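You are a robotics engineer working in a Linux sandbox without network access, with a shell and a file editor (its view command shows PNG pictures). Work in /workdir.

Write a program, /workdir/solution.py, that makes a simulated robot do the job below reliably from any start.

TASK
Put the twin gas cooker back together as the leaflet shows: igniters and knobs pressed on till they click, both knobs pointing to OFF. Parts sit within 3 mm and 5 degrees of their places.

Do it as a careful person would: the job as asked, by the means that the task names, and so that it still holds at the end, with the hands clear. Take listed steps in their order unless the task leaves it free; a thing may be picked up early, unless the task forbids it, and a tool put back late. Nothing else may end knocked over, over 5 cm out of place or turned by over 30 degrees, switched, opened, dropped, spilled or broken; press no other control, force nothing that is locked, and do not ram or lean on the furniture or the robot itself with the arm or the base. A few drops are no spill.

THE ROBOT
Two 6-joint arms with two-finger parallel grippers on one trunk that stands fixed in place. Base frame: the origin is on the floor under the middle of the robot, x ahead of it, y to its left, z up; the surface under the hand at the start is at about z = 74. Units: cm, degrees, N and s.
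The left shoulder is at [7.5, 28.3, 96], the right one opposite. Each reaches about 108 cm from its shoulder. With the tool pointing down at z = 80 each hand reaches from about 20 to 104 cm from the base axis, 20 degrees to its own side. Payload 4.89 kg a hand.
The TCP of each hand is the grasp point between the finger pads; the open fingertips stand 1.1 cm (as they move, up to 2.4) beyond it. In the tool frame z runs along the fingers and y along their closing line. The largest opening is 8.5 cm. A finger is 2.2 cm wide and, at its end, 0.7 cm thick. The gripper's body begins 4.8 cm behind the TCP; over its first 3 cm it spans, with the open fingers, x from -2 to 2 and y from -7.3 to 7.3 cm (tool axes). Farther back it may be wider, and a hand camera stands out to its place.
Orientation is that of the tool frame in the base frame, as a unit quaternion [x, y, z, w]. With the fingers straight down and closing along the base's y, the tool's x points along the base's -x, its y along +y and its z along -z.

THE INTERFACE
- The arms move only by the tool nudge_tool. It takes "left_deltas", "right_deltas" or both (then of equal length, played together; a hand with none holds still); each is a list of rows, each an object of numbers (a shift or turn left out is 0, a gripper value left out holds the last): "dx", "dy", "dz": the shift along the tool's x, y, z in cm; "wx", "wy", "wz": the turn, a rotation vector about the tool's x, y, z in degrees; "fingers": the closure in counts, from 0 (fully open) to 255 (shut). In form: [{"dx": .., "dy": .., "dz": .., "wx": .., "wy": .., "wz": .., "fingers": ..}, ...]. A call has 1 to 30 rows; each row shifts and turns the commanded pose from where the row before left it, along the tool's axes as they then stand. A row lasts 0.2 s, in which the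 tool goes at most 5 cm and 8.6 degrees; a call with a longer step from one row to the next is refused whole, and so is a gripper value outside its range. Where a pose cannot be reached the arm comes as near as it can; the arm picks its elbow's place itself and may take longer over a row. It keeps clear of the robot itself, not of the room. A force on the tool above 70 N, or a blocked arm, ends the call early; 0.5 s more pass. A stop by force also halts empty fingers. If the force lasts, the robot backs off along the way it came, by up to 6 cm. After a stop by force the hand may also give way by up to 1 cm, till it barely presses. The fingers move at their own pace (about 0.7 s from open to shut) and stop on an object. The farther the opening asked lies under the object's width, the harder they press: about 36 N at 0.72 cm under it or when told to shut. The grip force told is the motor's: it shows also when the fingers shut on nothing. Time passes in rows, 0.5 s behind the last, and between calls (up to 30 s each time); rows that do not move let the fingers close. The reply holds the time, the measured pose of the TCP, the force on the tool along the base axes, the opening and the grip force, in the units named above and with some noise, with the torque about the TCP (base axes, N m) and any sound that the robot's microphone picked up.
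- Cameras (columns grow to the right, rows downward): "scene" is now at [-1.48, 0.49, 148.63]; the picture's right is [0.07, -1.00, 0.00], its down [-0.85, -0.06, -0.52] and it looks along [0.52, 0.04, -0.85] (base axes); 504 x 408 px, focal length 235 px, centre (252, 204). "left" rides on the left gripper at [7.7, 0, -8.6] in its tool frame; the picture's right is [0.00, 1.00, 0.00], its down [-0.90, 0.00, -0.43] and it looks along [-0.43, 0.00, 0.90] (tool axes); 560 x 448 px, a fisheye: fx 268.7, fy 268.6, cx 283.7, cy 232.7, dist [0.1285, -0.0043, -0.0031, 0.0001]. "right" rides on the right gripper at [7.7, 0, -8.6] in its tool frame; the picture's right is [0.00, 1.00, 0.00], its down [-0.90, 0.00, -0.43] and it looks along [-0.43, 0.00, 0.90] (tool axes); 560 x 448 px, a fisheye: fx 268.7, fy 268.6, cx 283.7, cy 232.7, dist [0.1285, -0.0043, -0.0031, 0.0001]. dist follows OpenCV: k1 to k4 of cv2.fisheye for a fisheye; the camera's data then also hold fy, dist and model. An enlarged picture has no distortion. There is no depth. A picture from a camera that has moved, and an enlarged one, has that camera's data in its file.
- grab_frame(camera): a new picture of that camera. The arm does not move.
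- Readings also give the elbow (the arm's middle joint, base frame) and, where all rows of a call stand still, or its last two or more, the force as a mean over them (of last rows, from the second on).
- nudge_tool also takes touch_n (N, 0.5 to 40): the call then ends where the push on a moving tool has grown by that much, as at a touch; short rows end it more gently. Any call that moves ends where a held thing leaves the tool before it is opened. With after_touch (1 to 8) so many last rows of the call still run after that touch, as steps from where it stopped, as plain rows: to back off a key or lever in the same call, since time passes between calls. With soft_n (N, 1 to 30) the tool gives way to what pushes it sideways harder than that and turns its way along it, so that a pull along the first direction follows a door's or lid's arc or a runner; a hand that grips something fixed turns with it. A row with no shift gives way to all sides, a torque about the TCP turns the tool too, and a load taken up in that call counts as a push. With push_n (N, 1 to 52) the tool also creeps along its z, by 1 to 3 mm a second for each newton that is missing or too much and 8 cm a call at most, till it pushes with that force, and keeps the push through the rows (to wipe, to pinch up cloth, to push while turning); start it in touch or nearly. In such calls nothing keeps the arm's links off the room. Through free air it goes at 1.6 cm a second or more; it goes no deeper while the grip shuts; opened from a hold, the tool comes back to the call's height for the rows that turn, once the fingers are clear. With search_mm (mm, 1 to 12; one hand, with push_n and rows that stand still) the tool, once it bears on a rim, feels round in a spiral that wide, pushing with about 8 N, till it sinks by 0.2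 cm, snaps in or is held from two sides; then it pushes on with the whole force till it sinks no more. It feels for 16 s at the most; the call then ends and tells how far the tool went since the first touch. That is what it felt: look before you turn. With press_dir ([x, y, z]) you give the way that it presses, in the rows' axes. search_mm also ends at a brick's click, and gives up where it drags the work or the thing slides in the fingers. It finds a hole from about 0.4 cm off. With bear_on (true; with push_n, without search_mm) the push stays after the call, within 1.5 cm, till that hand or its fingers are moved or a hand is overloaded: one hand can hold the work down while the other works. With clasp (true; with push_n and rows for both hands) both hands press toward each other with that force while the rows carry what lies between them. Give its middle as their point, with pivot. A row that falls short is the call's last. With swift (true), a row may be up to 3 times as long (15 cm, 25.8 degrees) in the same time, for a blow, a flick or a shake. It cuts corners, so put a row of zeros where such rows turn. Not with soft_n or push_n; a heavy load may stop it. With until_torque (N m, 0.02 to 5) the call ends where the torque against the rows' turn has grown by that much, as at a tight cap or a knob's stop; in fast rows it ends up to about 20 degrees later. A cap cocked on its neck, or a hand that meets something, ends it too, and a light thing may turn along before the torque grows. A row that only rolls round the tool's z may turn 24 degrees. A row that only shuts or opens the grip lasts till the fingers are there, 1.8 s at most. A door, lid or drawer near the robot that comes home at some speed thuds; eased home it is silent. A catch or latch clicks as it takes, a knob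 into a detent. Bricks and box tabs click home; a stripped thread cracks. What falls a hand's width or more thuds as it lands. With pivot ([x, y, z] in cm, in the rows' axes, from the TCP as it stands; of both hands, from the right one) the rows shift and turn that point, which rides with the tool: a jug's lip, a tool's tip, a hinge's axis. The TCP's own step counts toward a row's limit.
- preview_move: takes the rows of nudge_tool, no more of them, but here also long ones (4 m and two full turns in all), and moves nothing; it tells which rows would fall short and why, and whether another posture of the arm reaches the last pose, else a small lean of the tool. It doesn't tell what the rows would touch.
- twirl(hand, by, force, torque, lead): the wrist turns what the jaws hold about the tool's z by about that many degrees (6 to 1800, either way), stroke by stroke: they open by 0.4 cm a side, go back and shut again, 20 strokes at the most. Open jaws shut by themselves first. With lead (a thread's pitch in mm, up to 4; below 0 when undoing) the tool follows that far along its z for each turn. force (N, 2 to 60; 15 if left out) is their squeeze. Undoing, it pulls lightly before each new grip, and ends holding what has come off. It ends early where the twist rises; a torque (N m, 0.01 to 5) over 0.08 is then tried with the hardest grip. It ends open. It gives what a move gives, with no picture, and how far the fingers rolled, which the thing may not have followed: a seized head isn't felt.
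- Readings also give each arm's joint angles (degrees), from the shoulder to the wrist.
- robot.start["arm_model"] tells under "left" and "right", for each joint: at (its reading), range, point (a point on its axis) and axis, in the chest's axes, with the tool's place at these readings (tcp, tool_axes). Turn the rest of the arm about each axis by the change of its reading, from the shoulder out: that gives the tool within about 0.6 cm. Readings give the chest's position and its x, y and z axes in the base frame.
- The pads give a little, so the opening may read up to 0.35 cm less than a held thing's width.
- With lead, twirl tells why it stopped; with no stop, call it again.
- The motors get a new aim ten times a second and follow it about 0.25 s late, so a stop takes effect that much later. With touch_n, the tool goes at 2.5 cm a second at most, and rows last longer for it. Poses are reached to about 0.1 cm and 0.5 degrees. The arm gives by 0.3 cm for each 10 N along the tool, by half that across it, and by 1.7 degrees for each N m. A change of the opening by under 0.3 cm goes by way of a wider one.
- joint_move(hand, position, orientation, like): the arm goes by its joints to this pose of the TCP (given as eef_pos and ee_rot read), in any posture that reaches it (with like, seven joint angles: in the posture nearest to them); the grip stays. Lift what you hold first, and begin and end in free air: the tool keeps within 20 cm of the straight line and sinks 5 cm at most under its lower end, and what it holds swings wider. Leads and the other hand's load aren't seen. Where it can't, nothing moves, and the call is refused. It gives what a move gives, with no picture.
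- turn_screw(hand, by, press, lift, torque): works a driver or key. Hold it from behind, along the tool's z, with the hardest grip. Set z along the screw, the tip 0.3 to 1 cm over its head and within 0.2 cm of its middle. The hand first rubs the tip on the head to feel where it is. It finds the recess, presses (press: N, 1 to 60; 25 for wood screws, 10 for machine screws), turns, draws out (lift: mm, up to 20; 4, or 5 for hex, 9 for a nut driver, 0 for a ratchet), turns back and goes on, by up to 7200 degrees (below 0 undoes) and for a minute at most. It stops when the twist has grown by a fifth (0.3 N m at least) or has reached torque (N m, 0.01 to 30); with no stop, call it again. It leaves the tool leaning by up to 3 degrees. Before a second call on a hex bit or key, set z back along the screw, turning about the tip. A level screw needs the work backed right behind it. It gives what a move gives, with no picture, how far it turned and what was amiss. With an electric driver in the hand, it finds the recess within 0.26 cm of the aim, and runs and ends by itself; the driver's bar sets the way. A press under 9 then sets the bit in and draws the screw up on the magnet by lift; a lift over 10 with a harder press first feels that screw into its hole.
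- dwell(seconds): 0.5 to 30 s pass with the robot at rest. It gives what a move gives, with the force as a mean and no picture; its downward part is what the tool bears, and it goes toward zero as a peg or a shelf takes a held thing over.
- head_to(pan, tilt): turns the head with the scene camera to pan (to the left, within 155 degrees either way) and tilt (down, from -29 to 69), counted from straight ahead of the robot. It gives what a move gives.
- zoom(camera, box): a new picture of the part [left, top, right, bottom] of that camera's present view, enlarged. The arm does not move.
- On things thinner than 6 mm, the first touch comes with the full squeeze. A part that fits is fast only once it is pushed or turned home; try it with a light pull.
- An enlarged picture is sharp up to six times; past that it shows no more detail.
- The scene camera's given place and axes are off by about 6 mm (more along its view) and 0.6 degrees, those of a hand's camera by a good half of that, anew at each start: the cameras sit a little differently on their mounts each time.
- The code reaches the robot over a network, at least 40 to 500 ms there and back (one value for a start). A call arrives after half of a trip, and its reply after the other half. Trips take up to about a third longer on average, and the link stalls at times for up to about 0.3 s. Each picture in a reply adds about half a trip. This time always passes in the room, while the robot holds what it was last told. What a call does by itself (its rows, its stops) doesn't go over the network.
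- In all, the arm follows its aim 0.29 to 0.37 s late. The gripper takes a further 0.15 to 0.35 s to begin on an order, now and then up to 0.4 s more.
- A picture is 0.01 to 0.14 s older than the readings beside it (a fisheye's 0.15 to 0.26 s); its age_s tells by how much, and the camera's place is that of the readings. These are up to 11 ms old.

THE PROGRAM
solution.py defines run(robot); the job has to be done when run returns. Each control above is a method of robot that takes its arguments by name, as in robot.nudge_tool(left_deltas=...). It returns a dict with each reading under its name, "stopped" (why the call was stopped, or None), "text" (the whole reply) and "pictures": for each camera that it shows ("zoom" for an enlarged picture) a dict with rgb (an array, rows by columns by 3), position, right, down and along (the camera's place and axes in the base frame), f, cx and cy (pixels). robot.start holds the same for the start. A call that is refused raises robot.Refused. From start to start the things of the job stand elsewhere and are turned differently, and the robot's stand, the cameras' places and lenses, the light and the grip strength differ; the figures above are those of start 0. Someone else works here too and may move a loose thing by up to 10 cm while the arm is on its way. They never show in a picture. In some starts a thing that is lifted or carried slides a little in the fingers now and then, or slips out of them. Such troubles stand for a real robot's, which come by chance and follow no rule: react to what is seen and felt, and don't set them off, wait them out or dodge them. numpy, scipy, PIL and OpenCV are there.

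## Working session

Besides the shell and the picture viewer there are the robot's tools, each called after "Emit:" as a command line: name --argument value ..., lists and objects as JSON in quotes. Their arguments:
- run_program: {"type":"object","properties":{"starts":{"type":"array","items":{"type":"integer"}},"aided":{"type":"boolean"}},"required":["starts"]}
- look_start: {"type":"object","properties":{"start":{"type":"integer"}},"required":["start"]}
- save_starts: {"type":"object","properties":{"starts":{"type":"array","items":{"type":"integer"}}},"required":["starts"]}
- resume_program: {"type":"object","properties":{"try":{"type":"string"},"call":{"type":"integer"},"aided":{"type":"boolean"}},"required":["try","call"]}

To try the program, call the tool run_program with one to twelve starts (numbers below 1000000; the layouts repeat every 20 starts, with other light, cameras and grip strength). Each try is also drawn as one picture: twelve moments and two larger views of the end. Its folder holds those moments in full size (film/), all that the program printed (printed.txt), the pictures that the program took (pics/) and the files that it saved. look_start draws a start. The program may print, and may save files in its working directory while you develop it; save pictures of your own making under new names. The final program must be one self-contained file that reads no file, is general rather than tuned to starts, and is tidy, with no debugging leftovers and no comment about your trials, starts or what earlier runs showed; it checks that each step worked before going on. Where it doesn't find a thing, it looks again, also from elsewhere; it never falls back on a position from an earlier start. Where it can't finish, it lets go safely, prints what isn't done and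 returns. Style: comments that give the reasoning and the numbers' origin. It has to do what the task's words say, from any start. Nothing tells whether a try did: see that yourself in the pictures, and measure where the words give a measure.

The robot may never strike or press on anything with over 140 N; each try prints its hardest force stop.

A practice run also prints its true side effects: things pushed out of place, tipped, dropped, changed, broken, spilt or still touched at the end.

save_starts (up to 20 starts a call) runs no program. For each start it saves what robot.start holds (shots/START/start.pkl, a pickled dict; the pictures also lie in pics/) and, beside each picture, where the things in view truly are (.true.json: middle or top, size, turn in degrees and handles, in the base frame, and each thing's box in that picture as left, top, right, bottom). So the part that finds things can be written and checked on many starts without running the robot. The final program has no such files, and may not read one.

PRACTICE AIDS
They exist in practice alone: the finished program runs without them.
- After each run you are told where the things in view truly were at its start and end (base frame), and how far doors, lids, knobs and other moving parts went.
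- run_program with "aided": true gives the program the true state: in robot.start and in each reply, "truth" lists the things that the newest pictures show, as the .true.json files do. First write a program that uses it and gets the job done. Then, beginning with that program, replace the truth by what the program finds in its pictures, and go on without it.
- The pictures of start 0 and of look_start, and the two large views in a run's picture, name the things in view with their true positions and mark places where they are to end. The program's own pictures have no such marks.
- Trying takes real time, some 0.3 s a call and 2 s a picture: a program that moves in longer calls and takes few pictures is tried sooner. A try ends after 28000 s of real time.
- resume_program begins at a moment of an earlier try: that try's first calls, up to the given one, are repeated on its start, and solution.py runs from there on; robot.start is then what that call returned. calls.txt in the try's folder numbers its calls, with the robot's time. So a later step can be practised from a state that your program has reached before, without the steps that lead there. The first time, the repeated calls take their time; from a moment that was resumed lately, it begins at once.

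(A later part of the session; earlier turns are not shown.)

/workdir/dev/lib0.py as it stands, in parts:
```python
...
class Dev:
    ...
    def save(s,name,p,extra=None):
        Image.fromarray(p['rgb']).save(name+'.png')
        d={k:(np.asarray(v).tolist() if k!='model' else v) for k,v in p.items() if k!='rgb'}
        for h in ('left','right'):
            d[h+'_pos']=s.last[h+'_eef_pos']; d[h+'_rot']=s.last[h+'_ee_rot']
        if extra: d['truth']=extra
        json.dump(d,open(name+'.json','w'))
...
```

View /workdir/pics/m1.png

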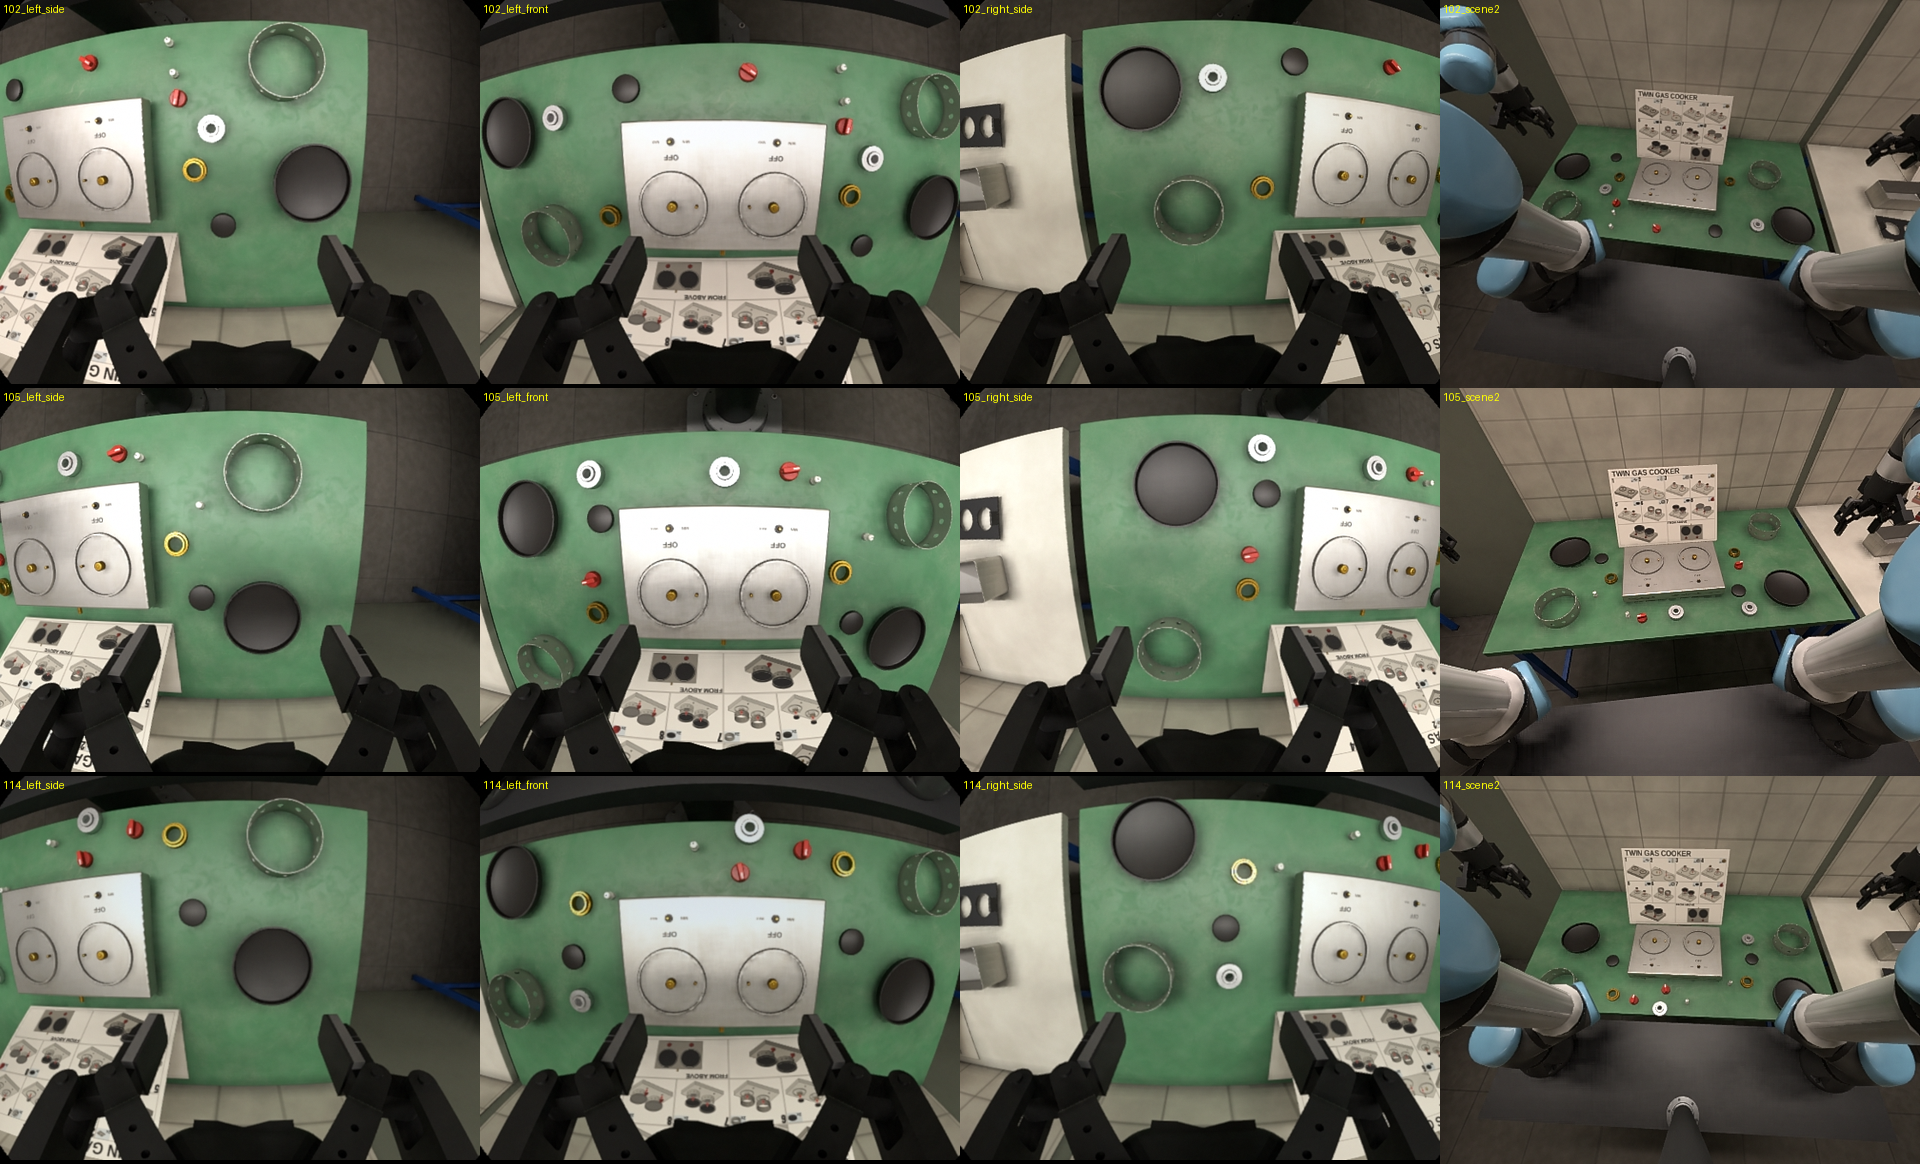

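```bash
cd /workdir/dev; cat > eng.py <<'EOF'
import cv2
import numpy as np
from scipy.ndimage import gaussian_filter, map_coordinates, maximum_filter
from scipy.spatial.transform import Rotation
UP = np.array([0.0, 0.0, 1.0])
def turn(x=0.0, y=0.0, z=0.0):
    return Rotation.from_rotvec([x, y, z], degrees=True).as_matrix()
def unit(v):
    return v / np.maximum(np.linalg.norm(v, axis=-1, keepdims=True), 1e-9)
class Pose:
    def __init__(self, p=(0, 0, 0), R=None):
        self.p = np.array(p, float)
        self.R = np.eye(3) if R is None else R
    def __matmul__(self, other):
        return Pose(self(other.p), self.R @ other.R)
    def __call__(self, points):
        return np.asarray(points) @ self.R.T + self.p
    def inv(self):
        return Pose(-self.p @ self.R, self.R.T)
LENS = Pose([7.66, 0, -8.57], np.array([[0, 1, 0], [-0.9024, 0, -0.4309], [-0.4309, 0, 0.9024]]).T)
def tip_depth(width):
    return 1.1 + 0.942 * (np.sqrt(5.7 ** 2 - (width / 2 - 0.5) ** 2) - 4.3)
def through_boxes(points, eye, boxes):
    d = eye - points
    d = np.where(np.abs(d) < 1e-9, 1e-9, d)
    hit = np.zeros(points.shape[:-1], bool)
    for low, high in boxes:
        a, b = (low - points) / d, (high - points) / d
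        hit |= np.maximum(np.minimum(a, b).max(-1), 0) < np.minimum(np.maximum(a, b).min(-1), 1)
    return hit
def gripper_boxes(width):
    tip, gap = tip_depth(width), width / 2
    right = [((-1.15, gap + 0.02, tip - 4), (1.15, gap + 0.85, tip + 0.05)),
             ((-1.15, gap + 0.02, tip - 4), (1.15, gap + 1.5, tip - 0.6)),
             ((-2.0, gap - 0.1, -8), (2.0, gap + 3.0, tip - 3.6)),
             ((-2.0, 0, -8), (2.0, 7.3, tip - 5.8))]
    left = [((a[0], -b[1], a[2]), (b[0], -a[1], b[2])) for a, b in right]
    return [(np.array(a), np.array(b)) for a, b in right + left + [((-3.8, -3.8, -20), (3.8, 3.8, -4.8))]]
class View:
    def __init__(self, picture, camera, tool=None, width=None):
        self.rgb = picture['rgb'].astype(np.float32)
        self.camera, self.tool, self.width = camera, tool, width
        self.f = np.array([picture['f'], picture.get('fy', picture['f'])])
        self.dist = picture.get('dist')
        self.centre = np.array([picture['cx'], picture['cy']]) - (0.5 if self.dist is None else 0.0)
        self.fields = {}
    def pixels(self, q):
        if self.dist is None:
            return q[..., :2] / np.maximum(q[..., 2:], 1e-3) * self.f + self.centre
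        r = np.hypot(q[..., 0], q[..., 1]) + 1e-9
        t = np.arctan2(r, q[..., 2])
        bent = t * np.polyval([*self.dist[::-1], 1], t * t)
        return q[..., :2] * (bent / r)[..., None] * self.f + self.centre
    def project(self, points):
        return self.pixels(self.camera.inv()(points))
    def shows(self, points):
        px = self.project(points)
        ok = np.all((px > 2) & (px < np.array(self.rgb.shape[1::-1]) - 3), -1)
        if self.tool is not None:
            back = self.tool.inv()
            ok &= ~through_boxes(back(points), back(self.camera.p), gripper_boxes(self.width))
        return ok
    def sample(self, image, px):
        xy = px.reshape(-1, 2).astype(np.float32)
        pad = -len(xy) % 1024
        xy = np.pad(xy, ((0, pad), (0, 0))).reshape(-1, 1024, 2)
        out = cv2.remap(image, xy, None, cv2.INTER_LINEAR, borderMode=cv2.BORDER_REPLICATE)
        return out.reshape(-1, image.shape[2])[:px.size // 2].reshape(*px.shape[:-1], -1)
    def field(self, blur):
        if blur not in self.fields:
            im = cv2.GaussianBlur(np.sqrt(self.rgb + 4), (0, 0), blur)
            gx, gy = (cv2.Sobel(im, cv2.CV_32F, *d, scale=1 / 8) for d in ((1, 0), (0, 1)))
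            self.fields[blur] = np.dstack([(gx * gx - gy * gy).sum(2), (2 * gx * gy).sum(2), (gx * gx + gy * gy).sum(2)])
        return self.fields[blur]
class Shape:
    def __init__(self, tubes, rims, lines=(), boxes=()):
        self.tubes, self.rims, self.lines = tubes, rims, lines
        self.boxes = [(np.array(a), np.array(b)) for a, b in boxes]
    def hidden(self, points, eye):
        hit = through_boxes(points, eye, self.boxes)
        d = eye - points
        dz = np.where(np.abs(d[:, 2]) < 1e-9, 1e-9, d[:, 2])
        for x, y, inner, outer, z0, z1 in self.tubes:
            o = points[:, :2] - (x, y)
            ends = (np.array([[z0 + 0.02], [z1 - 0.02]]) - points[:, 2]) / dz
            t0, t1 = np.maximum(ends.min(0), 0), np.minimum(ends.max(0), 1)
            nearest = np.clip(-(o * d[:, :2]).sum(1) / ((d[:, :2] ** 2).sum(1) + 1e-9), t0, t1)
            r0, r1, rn = (np.linalg.norm(o + t[:, None] * d[:, :2], axis=1) for t in (t0, t1, nearest))
            hit |= (t0 < t1) & (rn < outer - 0.02) & (np.maximum(r0, r1) > inner + 0.02)
        return hit
    def outline(self, eye, spacing=0.2):
        points, along = [], []
        for x, y, r, z in self.rims:
            a = np.linspace(0, 2 * np.pi, int(np.clip(2 * np.pi * r / spacing, 16, 96)), endpoint=False)
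            points.append(np.c_[x + r * np.cos(a), y + r * np.sin(a), np.full(len(a), z)])
            along.append(np.c_[-np.sin(a), np.cos(a), 0 * a])
        lines = list(self.lines)
        for x, y, _, r, z0, z1 in self.tubes:
            far = np.hypot(eye[0] - x, eye[1] - y)
            if far > 1.2 * r:
                for a in np.arctan2(eye[1] - y, eye[0] - x) + np.array([1, -1]) * np.arccos(r / far):
                    lines.append([(x + r * np.cos(a), y + r * np.sin(a), z) for z in (z0, z1)])
        for a, b in np.array(lines, float).reshape(-1, 2, 3):
            n = int(np.clip(np.linalg.norm(np.cross(b - a, unit(eye - a))) / spacing, 0, 24))
            points.append(a + (np.arange(n)[:, None] + 0.5) / max(n, 1) * (b - a))
            along.append(np.tile(unit(b - a), (n, 1)))
        points, along = np.vstack(points), np.vstack(along)
        keep = ~self.hidden(points, eye)
        return points[keep], along[keep]
def normals(view, points, along):
    px = view.project(points)
    t = unit(view.project(points + 0.01 * along) - px)
    return px, np.stack([-t[..., 1], t[..., 0]], -1)
def strength(view, px, n, blur):
    a, b, total = np.moveaxis(view.sample(view.field(blur), px), -1, 0)
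    return a * (n[..., 0] ** 2 - n[..., 1] ** 2) + b * 2 * n[..., 0] * n[..., 1], total
def edge_offsets(view, px, n, reach, blur=1.0):
    steps = np.arange(-reach - 0.5, reach + 0.51, 0.5)
    s, _ = strength(view, px[:, None] + steps[:, None] * n[:, None], n[:, None], blur)
    s = np.sqrt(np.maximum(s, 0))
    peak = (s[:, 1:-1] >= s[:, :-2]) & (s[:, 1:-1] > s[:, 2:])
    worth = peak * s[:, 1:-1] * np.exp(-0.5 * (steps[1:-1] / (0.6 * reach)) ** 2)
    k, i = worth.argmax(1) + 1, np.arange(len(px))
    a, b, c = s[i, k - 1], s[i, k], s[i, k + 1]
    return steps[k] + 0.25 * (a - c) / np.minimum(a - 2 * b + c, -1e-9), np.where(worth.max(1) > 0, b, 0)
EOF
cat > ut.py <<'EOF'
from eng import *
import json
from PIL import Image
def load(name,hand,mount=np.zeros(6),width=8.5):
    p=json.load(open(name+'.json')); p['rgb']=np.array(Image.open(name+'.png').convert('RGB'))
    if hand=='scene':
        v=View(p,Pose(p['position'],np.array([p['right'],p['down'],p['along']]).T))
    else:
        tool=Pose(p[hand+'_pos'],Rotation.from_quat(p[hand+'_rot']).as_matrix())
        v=View(p,tool@LENS@Pose(mount[:3],turn(*mount[3:6])),tool,width)
    v.truth=p.get('truth'); v.raw=p
    return v
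def draw(v,items,up=1,im=None):
    if im is None: im=cv2.resize(v.rgb.astype(np.uint8),None,fx=up,fy=up,interpolation=cv2.INTER_CUBIC)
    for shape,pose in items:
        P,T=shape.outline(pose.inv()(v.camera.p)); P=pose(P); ok=v.shows(P)
        for q in v.project(P[ok]): cv2.circle(im,tuple(int(round(c*16)) for c in (q+0.5)*up-0.5),16,(255,0,255),-1,shift=4)
    return im
def sheet(ims,cols,out,size=None):
    if size: ims=[cv2.resize(i,(size,int(size*i.shape[0]/i.shape[1])),interpolation=cv2.INTER_AREA) for i in ims]
    h=max(i.shape[0] for i in ims); w=max(i.shape[1] for i in ims); rows=-(-len(ims)//cols)
    W=np.zeros((rows*h,cols*w,3),np.uint8)
    for k,i in enumerate(ims): W[k//cols*h:k//cols*h+i.shape[0],k%cols*w:k%cols*w+i.shape[1]]=i
    Image.fromarray(W).save(out)
EOF
cat > g1.py <<'EOF'
# radial/height Hough of circles round a known axis
from ut import *
M=np.array([-0.155,0.053,-0.231,0.065,0.044,0.156])
import itertools
def peaks(views,c,z0,rs,zs,top=8):
    a=np.linspace(0,2*np.pi,90,endpoint=False)
    Rr,Z,A=np.meshgrid(rs,zs,a,indexing='ij')
    P=np.stack([c[0]+Rr*np.cos(A),c[1]+Rr*np.sin(A),z0+Z],-1); T=np.stack([-np.sin(A),np.cos(A),0*A],-1)
    S=0
    for v in views:
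        px,n=normals(v,P,T); s,t=strength(v,px,n,1.0)
        S=S+(np.sqrt(np.sqrt(np.maximum(s,0)))*v.shows(P)).mean(-1)/len(views)
    m=(S==maximum_filter(S,5)); idx=np.argwhere(m); idx=idx[np.argsort(-S[m])][:top]
    return [(round(float(rs[i]),2),round(float(zs[j]),2),round(float(S[i,j]),2)) for i,j in idx]
V=[load(f'../runs/006_start0/v{k}_z','right',M) for k in (0,1,2,3,4,5,7,8,9)]
print('cooker ring',peaks(V,(54.39,-3.11),79,np.arange(5,7,0.02),np.arange(-0.2,1.2,0.03)))
print('jet',peaks(V,(54.39,-3.11),79,np.arange(0.2,1.2,0.02),np.arange(-0.2,1.7,0.03)))
print('collar',peaks(V,(43.09,-3.05),79,np.arange(0.1,1.2,0.02),np.arange(-0.2,1.2,0.03)))
d='../runs/005_start0/'
L=lambda n:load(d+n+'_z','right',M)
print('cooker ring',peaks([L('jet')],(54.39,-3.11),79,np.arange(5,7,0.02),np.arange(-0.2,1.2,0.03)))
for n,c,rs,zs,vs in [('base',(56.2,-25.1),(0.7,2.8),2.6,['base','base2']),('ring',(45.3,-24.6),(1.2,2.6),1.9,['ring']),('cap',(32.1,-18.7),(2,2.9),1.3,['cap']),('knob',(31.3,-4.4),(1.2,1.9),1.5,['knob']),('ign',(45.3,-14.4),(0.3,0.9),3,['ign']),('guard',(60.1,-40.3),(6.3,7),5.5,['guard']),('pan',(34.5,-40.4),(7,8.2),2.7,['pan'])]:
    vs=[L(x) for x in vs]
    best=max(((peaks(vs,(c[0],c[1]+dy),74,np.arange(*rs,0.02),np.arange(-0.1,zs,0.04)),dy) for dy in np.arange(-0.1,0.11,0.025)),key=lambda t:t[0][0][2])
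    print(n,best)
EOF
python3 g1.py
```

```text
cooker ring [(6.34, -0.08, 0.88), (6.14, 0.46, 0.83), (5.82, 0.58, 0.83), (5.88, -0.11, 0.82)]
jet [(0.84, 1.33, 1.28), (0.94, 0.13, 0.99), (0.2, 0.43, 0.53), (0.2, 1.45, 0.48), (0.2, -0.02, 0.35)]
collar [(0.7, 0.01, 1.45), (0.2, 0.91, 1.24), (0.34, 0.28, 0.9), (0.1, -0.11, 0.56)]
cooker ring [(5.86, 0.46, 1.15), (6.38, -0.2, 1.0), (6.2, 0.43, 0.96), (6.4, 0.13, 0.95), (6.16, 0.01, 0.94), (5.82, -0.08, 0.87), (5.8, 0.97, 0.58), (5.68, 1.12, 0.54)]
base ([(0.94, 2.3, 1.05), (2.58, 1.66, 0.95), (1.42, 2.34, 0.69), (1.54, 1.74, 0.59), (1.36, 2.1, 0.56), (1.62, 1.94, 0.54), (1.54, 2.22, 0.53), (0.7, 0.46, 0.49)], np.float64(-2.7755575615628914e-17))
ring ([(1.54, 1.66, 1.07), (2.38, 1.06, 1.05), (1.9, 1.66, 0.82), (1.94, 1.78, 0.74), (2.14, 1.46, 0.72), (2.08, 1.3, 0.7), (1.96, 0.9, 0.67), (2.02, 1.1, 0.64)], np.float64(-0.07500000000000001))
cap ([(2.7, 0.86, 1.03), (2.88, 0.5, 0.65), (2.72, -0.1, 0.54), (2.8, 0.22, 0.48), (2.56, 0.18, 0.33), (2.34, 1.1, 0.19), (2.0, 0.06, 0.11), (2.1, 0.7, 0.11)], np.float64(-2.7755575615628914e-17))
knob ([(1.56, 1.06, 0.77), (1.7, 0.7, 0.73), (1.74, -0.1, 0.51), (1.86, 0.34, 0.45), (1.52, 0.02, 0.35), (1.44, 0.62, 0.31), (1.34, 0.34, 0.3), (1.22, 0.02, 0.24)], np.float64(-0.07500000000000001))
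ign ([(0.6, 2.3, 0.99), (0.76, 0.82, 0.71), (0.46, 2.58, 0.6), (0.3, 2.9, 0.59), (0.48, 1.98, 0.56), (0.76, -0.02, 0.5), (0.46, 0.06, 0.49), (0.9, 1.14, 0.45)], np.float64(-0.025000000000000022))
guard ([(6.48, 5.18, 1.45), (6.64, 5.18, 1.21), (6.62, 4.98, 1.21), (6.58, -0.1, 0.57), (6.34, 3.38, 0.52), (6.34, 0.54, 0.49), (6.3, 2.98, 0.48), (6.44, 3.9, 0.47)], np.float64(-0.05000000000000002))
pan ([(7.64, 2.54, 1.34), (7.5, 1.42, 1.08), (7.38, 1.62, 1.02), (8.0, 2.54, 0.94), (7.84, 0.98, 0.84), (7.98, 2.14, 0.72), (8.08, 2.02, 0.69), (7.56, 1.74, 0.52)], np.float64(0.024999999999999967))
```

```bash
cd /workdir; ls; ls dev; cat dev/eng.py; cat dev/ut.py
```

```text
dev
pics
runs
shots
solution.py
start0
ba1.py
ba2.py
e1.py
e2.py
e3.py
e4.py
e5.py
eng.py
g1.py
lib0.py
mont.py
ut.py
vis0.py
import cv2
import numpy as np
from scipy.ndimage import gaussian_filter, map_coordinates, maximum_filter
from scipy.spatial.transform import Rotation
UP = np.array([0.0, 0.0, 1.0])
def turn(x=0.0, y=0.0, z=0.0):
    return Rotation.from_rotvec([x, y, z], degrees=True).as_matrix()
def unit(v):
    return v / np.maximum(np.linalg.norm(v, axis=-1, keepdims=True), 1e-9)
class Pose:
    def __init__(self, p=(0, 0, 0), R=None):
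        self.p = np.array(p, float)
        self.R = np.eye(3) if R is None else R
    def __matmul__(self, other):
        return Pose(self(other.p), self.R @ other.R)
    def __call__(self, points):
        return np.asarray(points) @ self.R.T + self.p
    def inv(self):
        return Pose(-self.p @ self.R, self.R.T)
LENS = Pose([7.66, 0, -8.57], np.array([[0, 1, 0], [-0.9024, 0, -0.4309], [-0.4309, 0, 0.9024]]).T)
def tip_depth(width):
    return 1.1 + 0.942 * (np.sqrt(5.7 ** 2 - (width / 2 - 0.5) ** 2) - 4.3)
def through_boxes(points, eye, boxes):
    d = eye - points
    d = np.where(np.abs(d) < 1e-9, 1e-9, d)
    hit = np.zeros(points.shape[:-1], bool)
    for low, high in boxes:
        a, b = (low - points) / d, (high - points) / d
        hit |= np.maximum(np.minimum(a, b).max(-1), 0) < np.minimum(np.maximum(a, b).min(-1), 1)
    return hit
def gripper_boxes(width):
    tip, gap = tip_depth(width), width / 2
    right = [((-1.15, gap + 0.02, tip - 4), (1.15, gap + 0.85, tip + 0.05)),
             ((-1.15, gap + 0.02, tip - 4), (1.15, gap + 1.5, tip - 0.6)),
             ((-2.0, gap - 0.1, -8), (2.0, gap + 3.0, tip - 3.6)),
             ((-2.0, 0, -8), (2.0, 7.3, tip - 5.8))]
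    left = [((a[0], -b[1], a[2]), (b[0], -a[1], b[2])) for a, b in right]
    return [(np.array(a), np.array(b)) for a, b in right + left + [((-3.8, -3.8, -20), (3.8, 3.8, -4.8))]]
class View:
    def __init__(self, picture, camera, tool=None, width=None):
        self.rgb = picture['rgb'].astype(np.float32)
        self.camera, self.tool, self.width = camera, tool, width
        self.f = np.array([picture['f'], picture.get('fy', picture['f'])])
        self.dist = picture.get('dist')
        self.centre = np.array([picture['cx'], picture['cy']]) - (0.5 if self.dist is None else 0.0)
        self.fields = {}
    def pixels(self, q):
        if self.dist is None:
            return q[..., :2] / np.maximum(q[..., 2:], 1e-3) * self.f + self.centre
        r = np.hypot(q[..., 0], q[..., 1]) + 1e-9
        t = np.arctan2(r, q[..., 2])
        bent = t * np.polyval([*self.dist[::-1], 1], t * t)
        return q[..., :2] * (bent / r)[..., None] * self.f + self.centre
    def project(self, points):
        return self.pixels(self.camera.inv()(points))
    def shows(self, points):
        px = self.project(points)
        ok = np.all((px > 2) & (px < np.array(self.rgb.shape[1::-1]) - 3), -1)
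        if self.tool is not None:
            back = self.tool.inv()
            ok &= ~through_boxes(back(points), back(self.camera.p), gripper_boxes(self.width))
        return ok
    def sample(self, image, px):
        xy = px.reshape(-1, 2).astype(np.float32)
        pad = -len(xy) % 1024
        xy = np.pad(xy, ((0, pad), (0, 0))).reshape(-1, 1024, 2)
        out = cv2.remap(image, xy, None, cv2.INTER_LINEAR, borderMode=cv2.BORDER_REPLICATE)
        return out.reshape(-1, image.shape[2])[:px.size // 2].reshape(*px.shape[:-1], -1)
    def field(self, blur):
        if blur not in self.fields:
            im = cv2.GaussianBlur(np.sqrt(self.rgb + 4), (0, 0), blur)
            gx, gy = (cv2.Sobel(im, cv2.CV_32F, *d, scale=1 / 8) for d in ((1, 0), (0, 1)))
            self.fields[blur] = np.dstack([(gx * gx - gy * gy).sum(2), (2 * gx * gy).sum(2), (gx * gx + gy * gy).sum(2)])
        return self.fields[blur]
class Shape:
    def __init__(self, tubes, rims, lines=(), boxes=()):
        self.tubes, self.rims, self.lines = tubes, rims, lines
        self.boxes = [(np.array(a), np.array(b)) for a, b in boxes]
    def hidden(self, points, eye):
        hit = through_boxes(points, eye, self.boxes)
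        d = eye - points
        dz = np.where(np.abs(d[:, 2]) < 1e-9, 1e-9, d[:, 2])
        for x, y, inner, outer, z0, z1 in self.tubes:
            o = points[:, :2] - (x, y)
            ends = (np.array([[z0 + 0.02], [z1 - 0.02]]) - points[:, 2]) / dz
            t0, t1 = np.maximum(ends.min(0), 0), np.minimum(ends.max(0), 1)
            nearest = np.clip(-(o * d[:, :2]).sum(1) / ((d[:, :2] ** 2).sum(1) + 1e-9), t0, t1)
            r0, r1, rn = (np.linalg.norm(o + t[:, None] * d[:, :2], axis=1) for t in (t0, t1, nearest))
            hit |= (t0 < t1) & (rn < outer - 0.02) & (np.maximum(r0, r1) > inner + 0.02)
        return hit
    def outline(self, eye, spacing=0.2):
        points, along = [], []
        for x, y, r, z in self.rims:
            a = np.linspace(0, 2 * np.pi, int(np.clip(2 * np.pi * r / spacing, 16, 96)), endpoint=False)
            points.append(np.c_[x + r * np.cos(a), y + r * np.sin(a), np.full(len(a), z)])
            along.append(np.c_[-np.sin(a), np.cos(a), 0 * a])
        lines = list(self.lines)
        for x, y, _, r, z0, z1 in self.tubes:
            far = np.hypot(eye[0] - x, eye[1] - y)
            if far > 1.2 * r:
                for a in np.arctan2(eye[1] - y, eye[0] - x) + np.array([1, -1]) * np.arccos(r / far):
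                    lines.append([(x + r * np.cos(a), y + r * np.sin(a), z) for z in (z0, z1)])
        for a, b in np.array(lines, float).reshape(-1, 2, 3):
            n = int(np.clip(np.linalg.norm(np.cross(b - a, unit(eye - a))) / spacing, 0, 24))
            points.append(a + (np.arange(n)[:, None] + 0.5) / max(n, 1) * (b - a))
            along.append(np.tile(unit(b - a), (n, 1)))
        points, along = np.vstack(points), np.vstack(along)
        keep = ~self.hidden(points, eye)
        return points[keep], along[keep]
def normals(view, points, along):
    px = view.project(points)
    t = unit(view.project(points + 0.01 * along) - px)
    return px, np.stack([-t[..., 1], t[..., 0]], -1)
def strength(view, px, n, blur):
    a, b, total = np.moveaxis(view.sample(view.field(blur), px), -1, 0)
    return a * (n[..., 0] ** 2 - n[..., 1] ** 2) + b * 2 * n[..., 0] * n[..., 1], total
def edge_offsets(view, px, n, reach, blur=1.0):
    steps = np.arange(-reach - 0.5, reach + 0.51, 0.5)
    s, _ = strength(view, px[:, None] + steps[:, None] * n[:, None], n[:, None], blur)
    s = np.sqrt(np.maximum(s, 0))
    peak = (s[:, 1:-1] >= s[:, :-2]) & (s[:, 1:-1] > s[:, 2:])
    worth = peak * s[:, 1:-1] * np.exp(-0.5 * (steps[1:-1] / (0.6 * reach)) ** 2)
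    k, i = worth.argmax(1) + 1, np.arange(len(px))
    a, b, c = s[i, k - 1], s[i, k], s[i, k + 1]
    return steps[k] + 0.25 * (a - c) / np.minimum(a - 2 * b + c, -1e-9), np.where(worth.max(1) > 0, b, 0)
from eng import *
import json
from PIL import Image
def load(name,hand,mount=np.zeros(6),width=8.5):
    p=json.load(open(name+'.json')); p['rgb']=np.array(Image.open(name+'.png').convert('RGB'))
    if hand=='scene':
        v=View(p,Pose(p['position'],np.array([p['right'],p['down'],p['along']]).T))
    else:
        tool=Pose(p[hand+'_pos'],Rotation.from_quat(p[hand+'_rot']).as_matrix())
        v=View(p,tool@LENS@Pose(mount[:3],turn(*mount[3:6])),tool,width)
    v.truth=p.get('truth'); v.raw=p
    return v
def draw(v,items,up=1,im=None):
    if im is None: im=cv2.resize(v.rgb.astype(np.uint8),None,fx=up,fy=up,interpolation=cv2.INTER_CUBIC)
    for shape,pose in items:
        P,T=shape.outline(pose.inv()(v.camera.p)); P=pose(P); ok=v.shows(P)
        for q in v.project(P[ok]): cv2.circle(im,tuple(int(round(c*16)) for c in (q+0.5)*up-0.5),16,(255,0,255),-1,shift=4)
    return im
def sheet(ims,cols,out,size=None):
    if size: ims=[cv2.resize(i,(size,int(size*i.shape[0]/i.shape[1])),interpolation=cv2.INTER_AREA) for i in ims]
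    h=max(i.shape[0] for i in ims); w=max(i.shape[1] for i in ims); rows=-(-len(ims)//cols)
    W=np.zeros((rows*h,cols*w,3),np.uint8)
    for k,i in enumerate(ims): W[k//cols*h:k//cols*h+i.shape[0],k%cols*w:k%cols*w+i.shape[1]]=i
    Image.fromarray(W).save(out)
```

```bash
cd /workdir; cat dev/lib0.py; cat dev/e4.py; cat dev/e5.py; ls runs; ls runs/009_start102 runs/008_start0
```

```text
import numpy as np, cv2, json, pickle
from scipy.spatial.transform import Rotation as Rot
from PIL import Image
DOWN = np.array([[-1.,0,0],[0,1,0],[0,0,-1]])
def Rz(a): return Rot.from_euler('z',a,degrees=True).as_matrix()
def Ry(a): return Rot.from_euler('y',a,degrees=True).as_matrix()
def Rx(a): return Rot.from_euler('x',a,degrees=True).as_matrix()
class Dev:
    def __init__(s, robot):
        s.r=robot; s.last=robot.start; s.n=0
    def pose(s,h):
        return np.array(s.last[h+'_eef_pos'],float), Rot.from_quat(s.last[h+'_ee_rot']).as_matrix()
    def nudge(s,h,rows,**k):
        s.last=s.r.nudge_tool(**{h+'_deltas':rows},**k)
        return s.last
    def rep(s,h,tag=''):
        L=s.last
        extra=[l for l in L['text'].split('\n') if not l.startswith(('left_','right_','left joints','right joints','chest','head','time_s','stopped'))]
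        print(tag,h,'t',L['time_s'],L[h+'_eef_pos'],L[h+'_ee_rot'],'F',L[h+'_contact_force'],'T',L[h+'_torque'],'w',L[h+'_width'],L[h+'_gripper_force'],'stop',(L['stopped'] or '')[:70],extra)
    def rows(s,p0,R0,p,R,step=4.0,rstep=8.0,fingers=None):
        rv=Rot.from_matrix(R0.T@R).as_rotvec(degrees=True)
        n=int(max(1,np.ceil(np.linalg.norm(p-p0)/step),np.ceil(np.linalg.norm(rv)/rstep)))
        out=[];Rc=R0
        for i in range(n):
            d=Rc.T@(p-p0)/n
            w=rv/n
            row=dict(dx=d[0],dy=d[1],dz=d[2],wx=w[0],wy=w[1],wz=w[2])
            if fingers is not None: row['fingers']=fingers
            out.append({k:float(v) for k,v in row.items()})
            Rc=Rc@Rot.from_rotvec(w,degrees=True).as_matrix()
        return out
    def go(s,h,p,R=None,step=4.0,fingers=None,**k):
        p0,R0=s.pose(h)
        if R is None: R=R0
        rows=s.rows(p0,R0,np.array(p,float),R,step,fingers=fingers)
        for i in range(0,len(rows),30):
            s.nudge(h,rows[i:i+30],**k)
            if s.last['stopped']: break
        return s.last
    def grip(s,h,c):
        return s.nudge(h,[{'fingers':c}])
    def save(s,name,p,extra=None):
        Image.fromarray(p['rgb']).save(name+'.png')
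        d={k:(np.asarray(v).tolist() if k!='model' else v) for k,v in p.items() if k!='rgb'}
        for h in ('left','right'):
            d[h+'_pos']=s.last[h+'_eef_pos']; d[h+'_rot']=s.last[h+'_ee_rot']
        if extra: d['truth']=extra
        json.dump(d,open(name+'.json','w'))
    def pic(s,h,name):
        r=s.r.grab_frame(camera=h); p=r['pictures'][h]; s.save(name,p,r.get('truth')); return p
    def zoom(s,h,box,name):
        r=s.r.zoom(camera=h,box=[int(b) for b in box]); p=r['pictures']['zoom']; s.save(name,p,r.get('truth')); return p
    def aim(s,h,target,dist,R):
        # put the camera's axis on the target
        al=R@np.array([-0.431,0,0.9024]); cam=np.array(target)-al*dist
        return s.go(h,cam-R@np.array([7.7,0,-8.6]),R)
def counts(w): return int(np.clip(round(255-w*30.0),0,255))
def tip(w): return 1.1+(np.sqrt(5.7**2-(w/2-0.5)**2)-4.3)*(1.3/1.38)
def run(robot):
    D=Dev(robot)
    B=np.array([54.375,6.0]); RB=Rz(-0.14)[:2,:2]
    def still(h,n=3): D.nudge(h,[{'dx':0}]*n)
    def find(name,xy):
        ts=[t for t in D.last['truth'] if t['name']==name]
        return min(ts,key=lambda t:np.hypot(*(np.array(t['centre'][:2])-xy)))
    def show(name,xy,tag):
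        t=find(name,xy); print('   truth',tag,t['centre'],t['yaw'],t['tilt'],t['foot_top_z']); return t
    D.go('left',[45,50,104],DOWN); h='right'
    D.go(h,[45,-25,95],DOWN)
    for name,xy,w,tz,off,seat,zs in [('spark igniter',(45.3,-14.4),1.5,0.5,(0,0),(0,-4.7),79),('burner base',(56.2,-25.1),5.2,0.6,(0,0),(0,-9),79),('flame ring',(45.3,-24.6),4.8,0.2,(0,0),(0,-9),80.8),('burner cap',(32.1,-18.7),5.4,0.15,(0,0),(0,-9),82),('wind guard',(60.1,-40.3),0.3,3.0,(0,-6.7),(0,-9),79),('crepe pan',(34.5,-40.4),0.5,1.0,(0,-7.75),(0,-9),83.6),('gas knob',(31.3,-4.4),1.0,1.4,(0,0),(-11.3,-9),79.2)]:
        n=name.split()[1]; off=np.array(off)
        S=B+RB@seat
        for attempt in range(4):
            D.go(h,[*D.pose(h)[0][:2],94])
            t=find(name,xy); xy=np.array(t['centre'][:2]); g=xy+off
            yaw=t['yaw']+90 if n=='knob' else 90 if n=='igniter' else 0
            R=Rz(yaw)@DOWN
            z=74+tz+tip(w)
            D.go(h,[g[0],g[1],90],R,fingers=counts(w+1.6)); D.go(h,[g[0],g[1],z+5],R); D.pic(h,n+'_pre'); still(h)
            t=show(name,xy,'pre')
            if np.hypot(*(np.array(t['centre'][:2])-xy))>0.3: continue
            D.go(h,[g[0],g[1],z],R,step=2.5); D.rep(h,n+' down')
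            D.grip(h,255); D.rep(h,n+' grip'); show(name,xy,'grip')
            if D.last[h+'_width']<0.1: continue
            D.go(h,[g[0],g[1],z+2],R,step=2); D.rep(h,n+' lift'); show(name,xy,'lift')
            hz=zs+tz+tip(w)
            D.go(h,[g[0],g[1],max(hz+2.5,z+8)],R,step=2); D.rep(h,n+' lift'); show(name,xy,'lift')
            R2=DOWN if n!='igniter' else R
            D.go(h,[*(S+off),max(hz+2.5,z+8)],R2); D.rep(h,n+' over'); t=show(name,S,'over')
            if D.last[h+'_width']<0.1: continue
            break
        still(h); D.zoom(h,[284-90,290-90,284+90,290+90],n+'_over')
        p,_=D.pose(h); t=show(name,S,'over'); e=S-np.array(t['centre'][:2])
        D.go(h,[*(p[:2]+e),hz+2],R2)
        D.nudge(h,[{'dz':0.25}]*14,touch_n=3); D.rep(h,n+' touch %.2f'%(D.pose(h)[0][2]-hz)); show(name,S,'touch')
        if n in('igniter','knob'):
            for f in (6,10,15,25):
                D.nudge(h,[{'dz':0}]*4,push_n=f); D.rep(h,n+' push%d %.2f'%(f,D.pose(h)[0][2]-hz)); show(name,S,'push')
        else:
            D.nudge(h,[{'dz':0}]*4,push_n=6); D.rep(h,n+' push %.2f'%(D.pose(h)[0][2]-hz)); show(name,S,'push')
        D.grip(h,counts(w+0.8)); D.rep(h,n+' open')
        p,_=D.pose(h); D.go(h,[*p[:2],p[2]+8]); still(h); show(name,S,'end')
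        D.zoom(h,[284-90,233-90,284+90,233+90],n+'_end')
def run(robot):
    D=Dev(robot)
    def still(h,n=3): D.nudge(h,[{'dx':0}]*n)
    b=[t for t in robot.start['truth'] if t['name']=='cooker body'][0]
    J=np.array([b['centre'][0]+2,b['centre'][1]])
    D.save('scene',robot.start['pictures']['scene'],robot.start['truth'])
    R=Ry(10)@DOWN
    for h,s in(('left',1),('right',-1)):
        D.go(h,[J[0]-1,J[1]+s*36,110],R); still(h); D.pic(h,h+'_side')
    for h,s in(('left',1),('right',-1)):
        D.go(h,[J[0]-6,J[1],108],R); still(h); D.rep(h); D.pic(h,h+'_front')
        for k,(yaw,tilt,dy) in enumerate(((0,0,0),(70,10,-4),(-70,10,4))):
            D.aim(h,[J[0]-7,J[1]+dy,79],29,Rz(yaw)@Ry(tilt)@DOWN); still(h); D.rep(h)
            D.zoom(h,[284-160,233-185,284+160,233+71],h+'_cal%d'%k)
            if h=='left': D.pic(h,h+'_calf%d'%k)
        D.go(h,[45,s*52,106],DOWN)
    r=robot.grab_frame(camera='scene'); D.save('scene2',r['pictures']['scene'],r['truth'])
002_start1
003_start0
004_start0
005_start0
006_start0
007_start0
008_start0
009_start102
009_start103
009_start104
009_start105
009_start107
009_start108
009_start109
009_start111
009_start112
009_start114
009_start115
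009_start118
runs/008_start0:
base_end.json
base_end.png
base_over.json
base_over.png
base_pre.json
base_pre.png
calls.txt
cap_end.json
cap_end.png
cap_over.json
cap_over.png
cap_pre.json
cap_pre.png
film
film.png
guard_end.json
guard_end.png
guard_over.json
guard_over.png
guard_pre.json
guard_pre.png
igniter_end.json
igniter_end.png
igniter_over.json
igniter_over.png
igniter_pre.json
igniter_pre.png
knob_end.json
knob_end.png
knob_over.json
knob_over.png
knob_pre.json
knob_pre.png
pan_end.json
pan_end.png
pan_over.json
pan_over.png
pan_pre.json
pan_pre.png
pics
printed.txt
ring_end.json
ring_end.png
ring_over.json
ring_over.png
ring_pre.json
ring_pre.png
solution.py

runs/009_start102:
calls.txt
film
film.png
left_cal0.json
left_cal0.png
left_cal1.json
left_cal1.png
left_cal2.json
left_cal2.png
left_calf0.json
left_calf0.png
left_calf1.json
left_calf1.png
left_calf2.json
left_calf2.png
left_front.json
left_front.png
left_side.json
left_side.png
pics
printed.txt
right_cal0.json
right_cal0.png
right_cal1.json
right_cal1.png
right_cal2.json
right_cal2.png
right_front.json
right_front.png
right_side.json
right_side.png
scene.json
scene.png
scene2.json
scene2.png
solution.py
```

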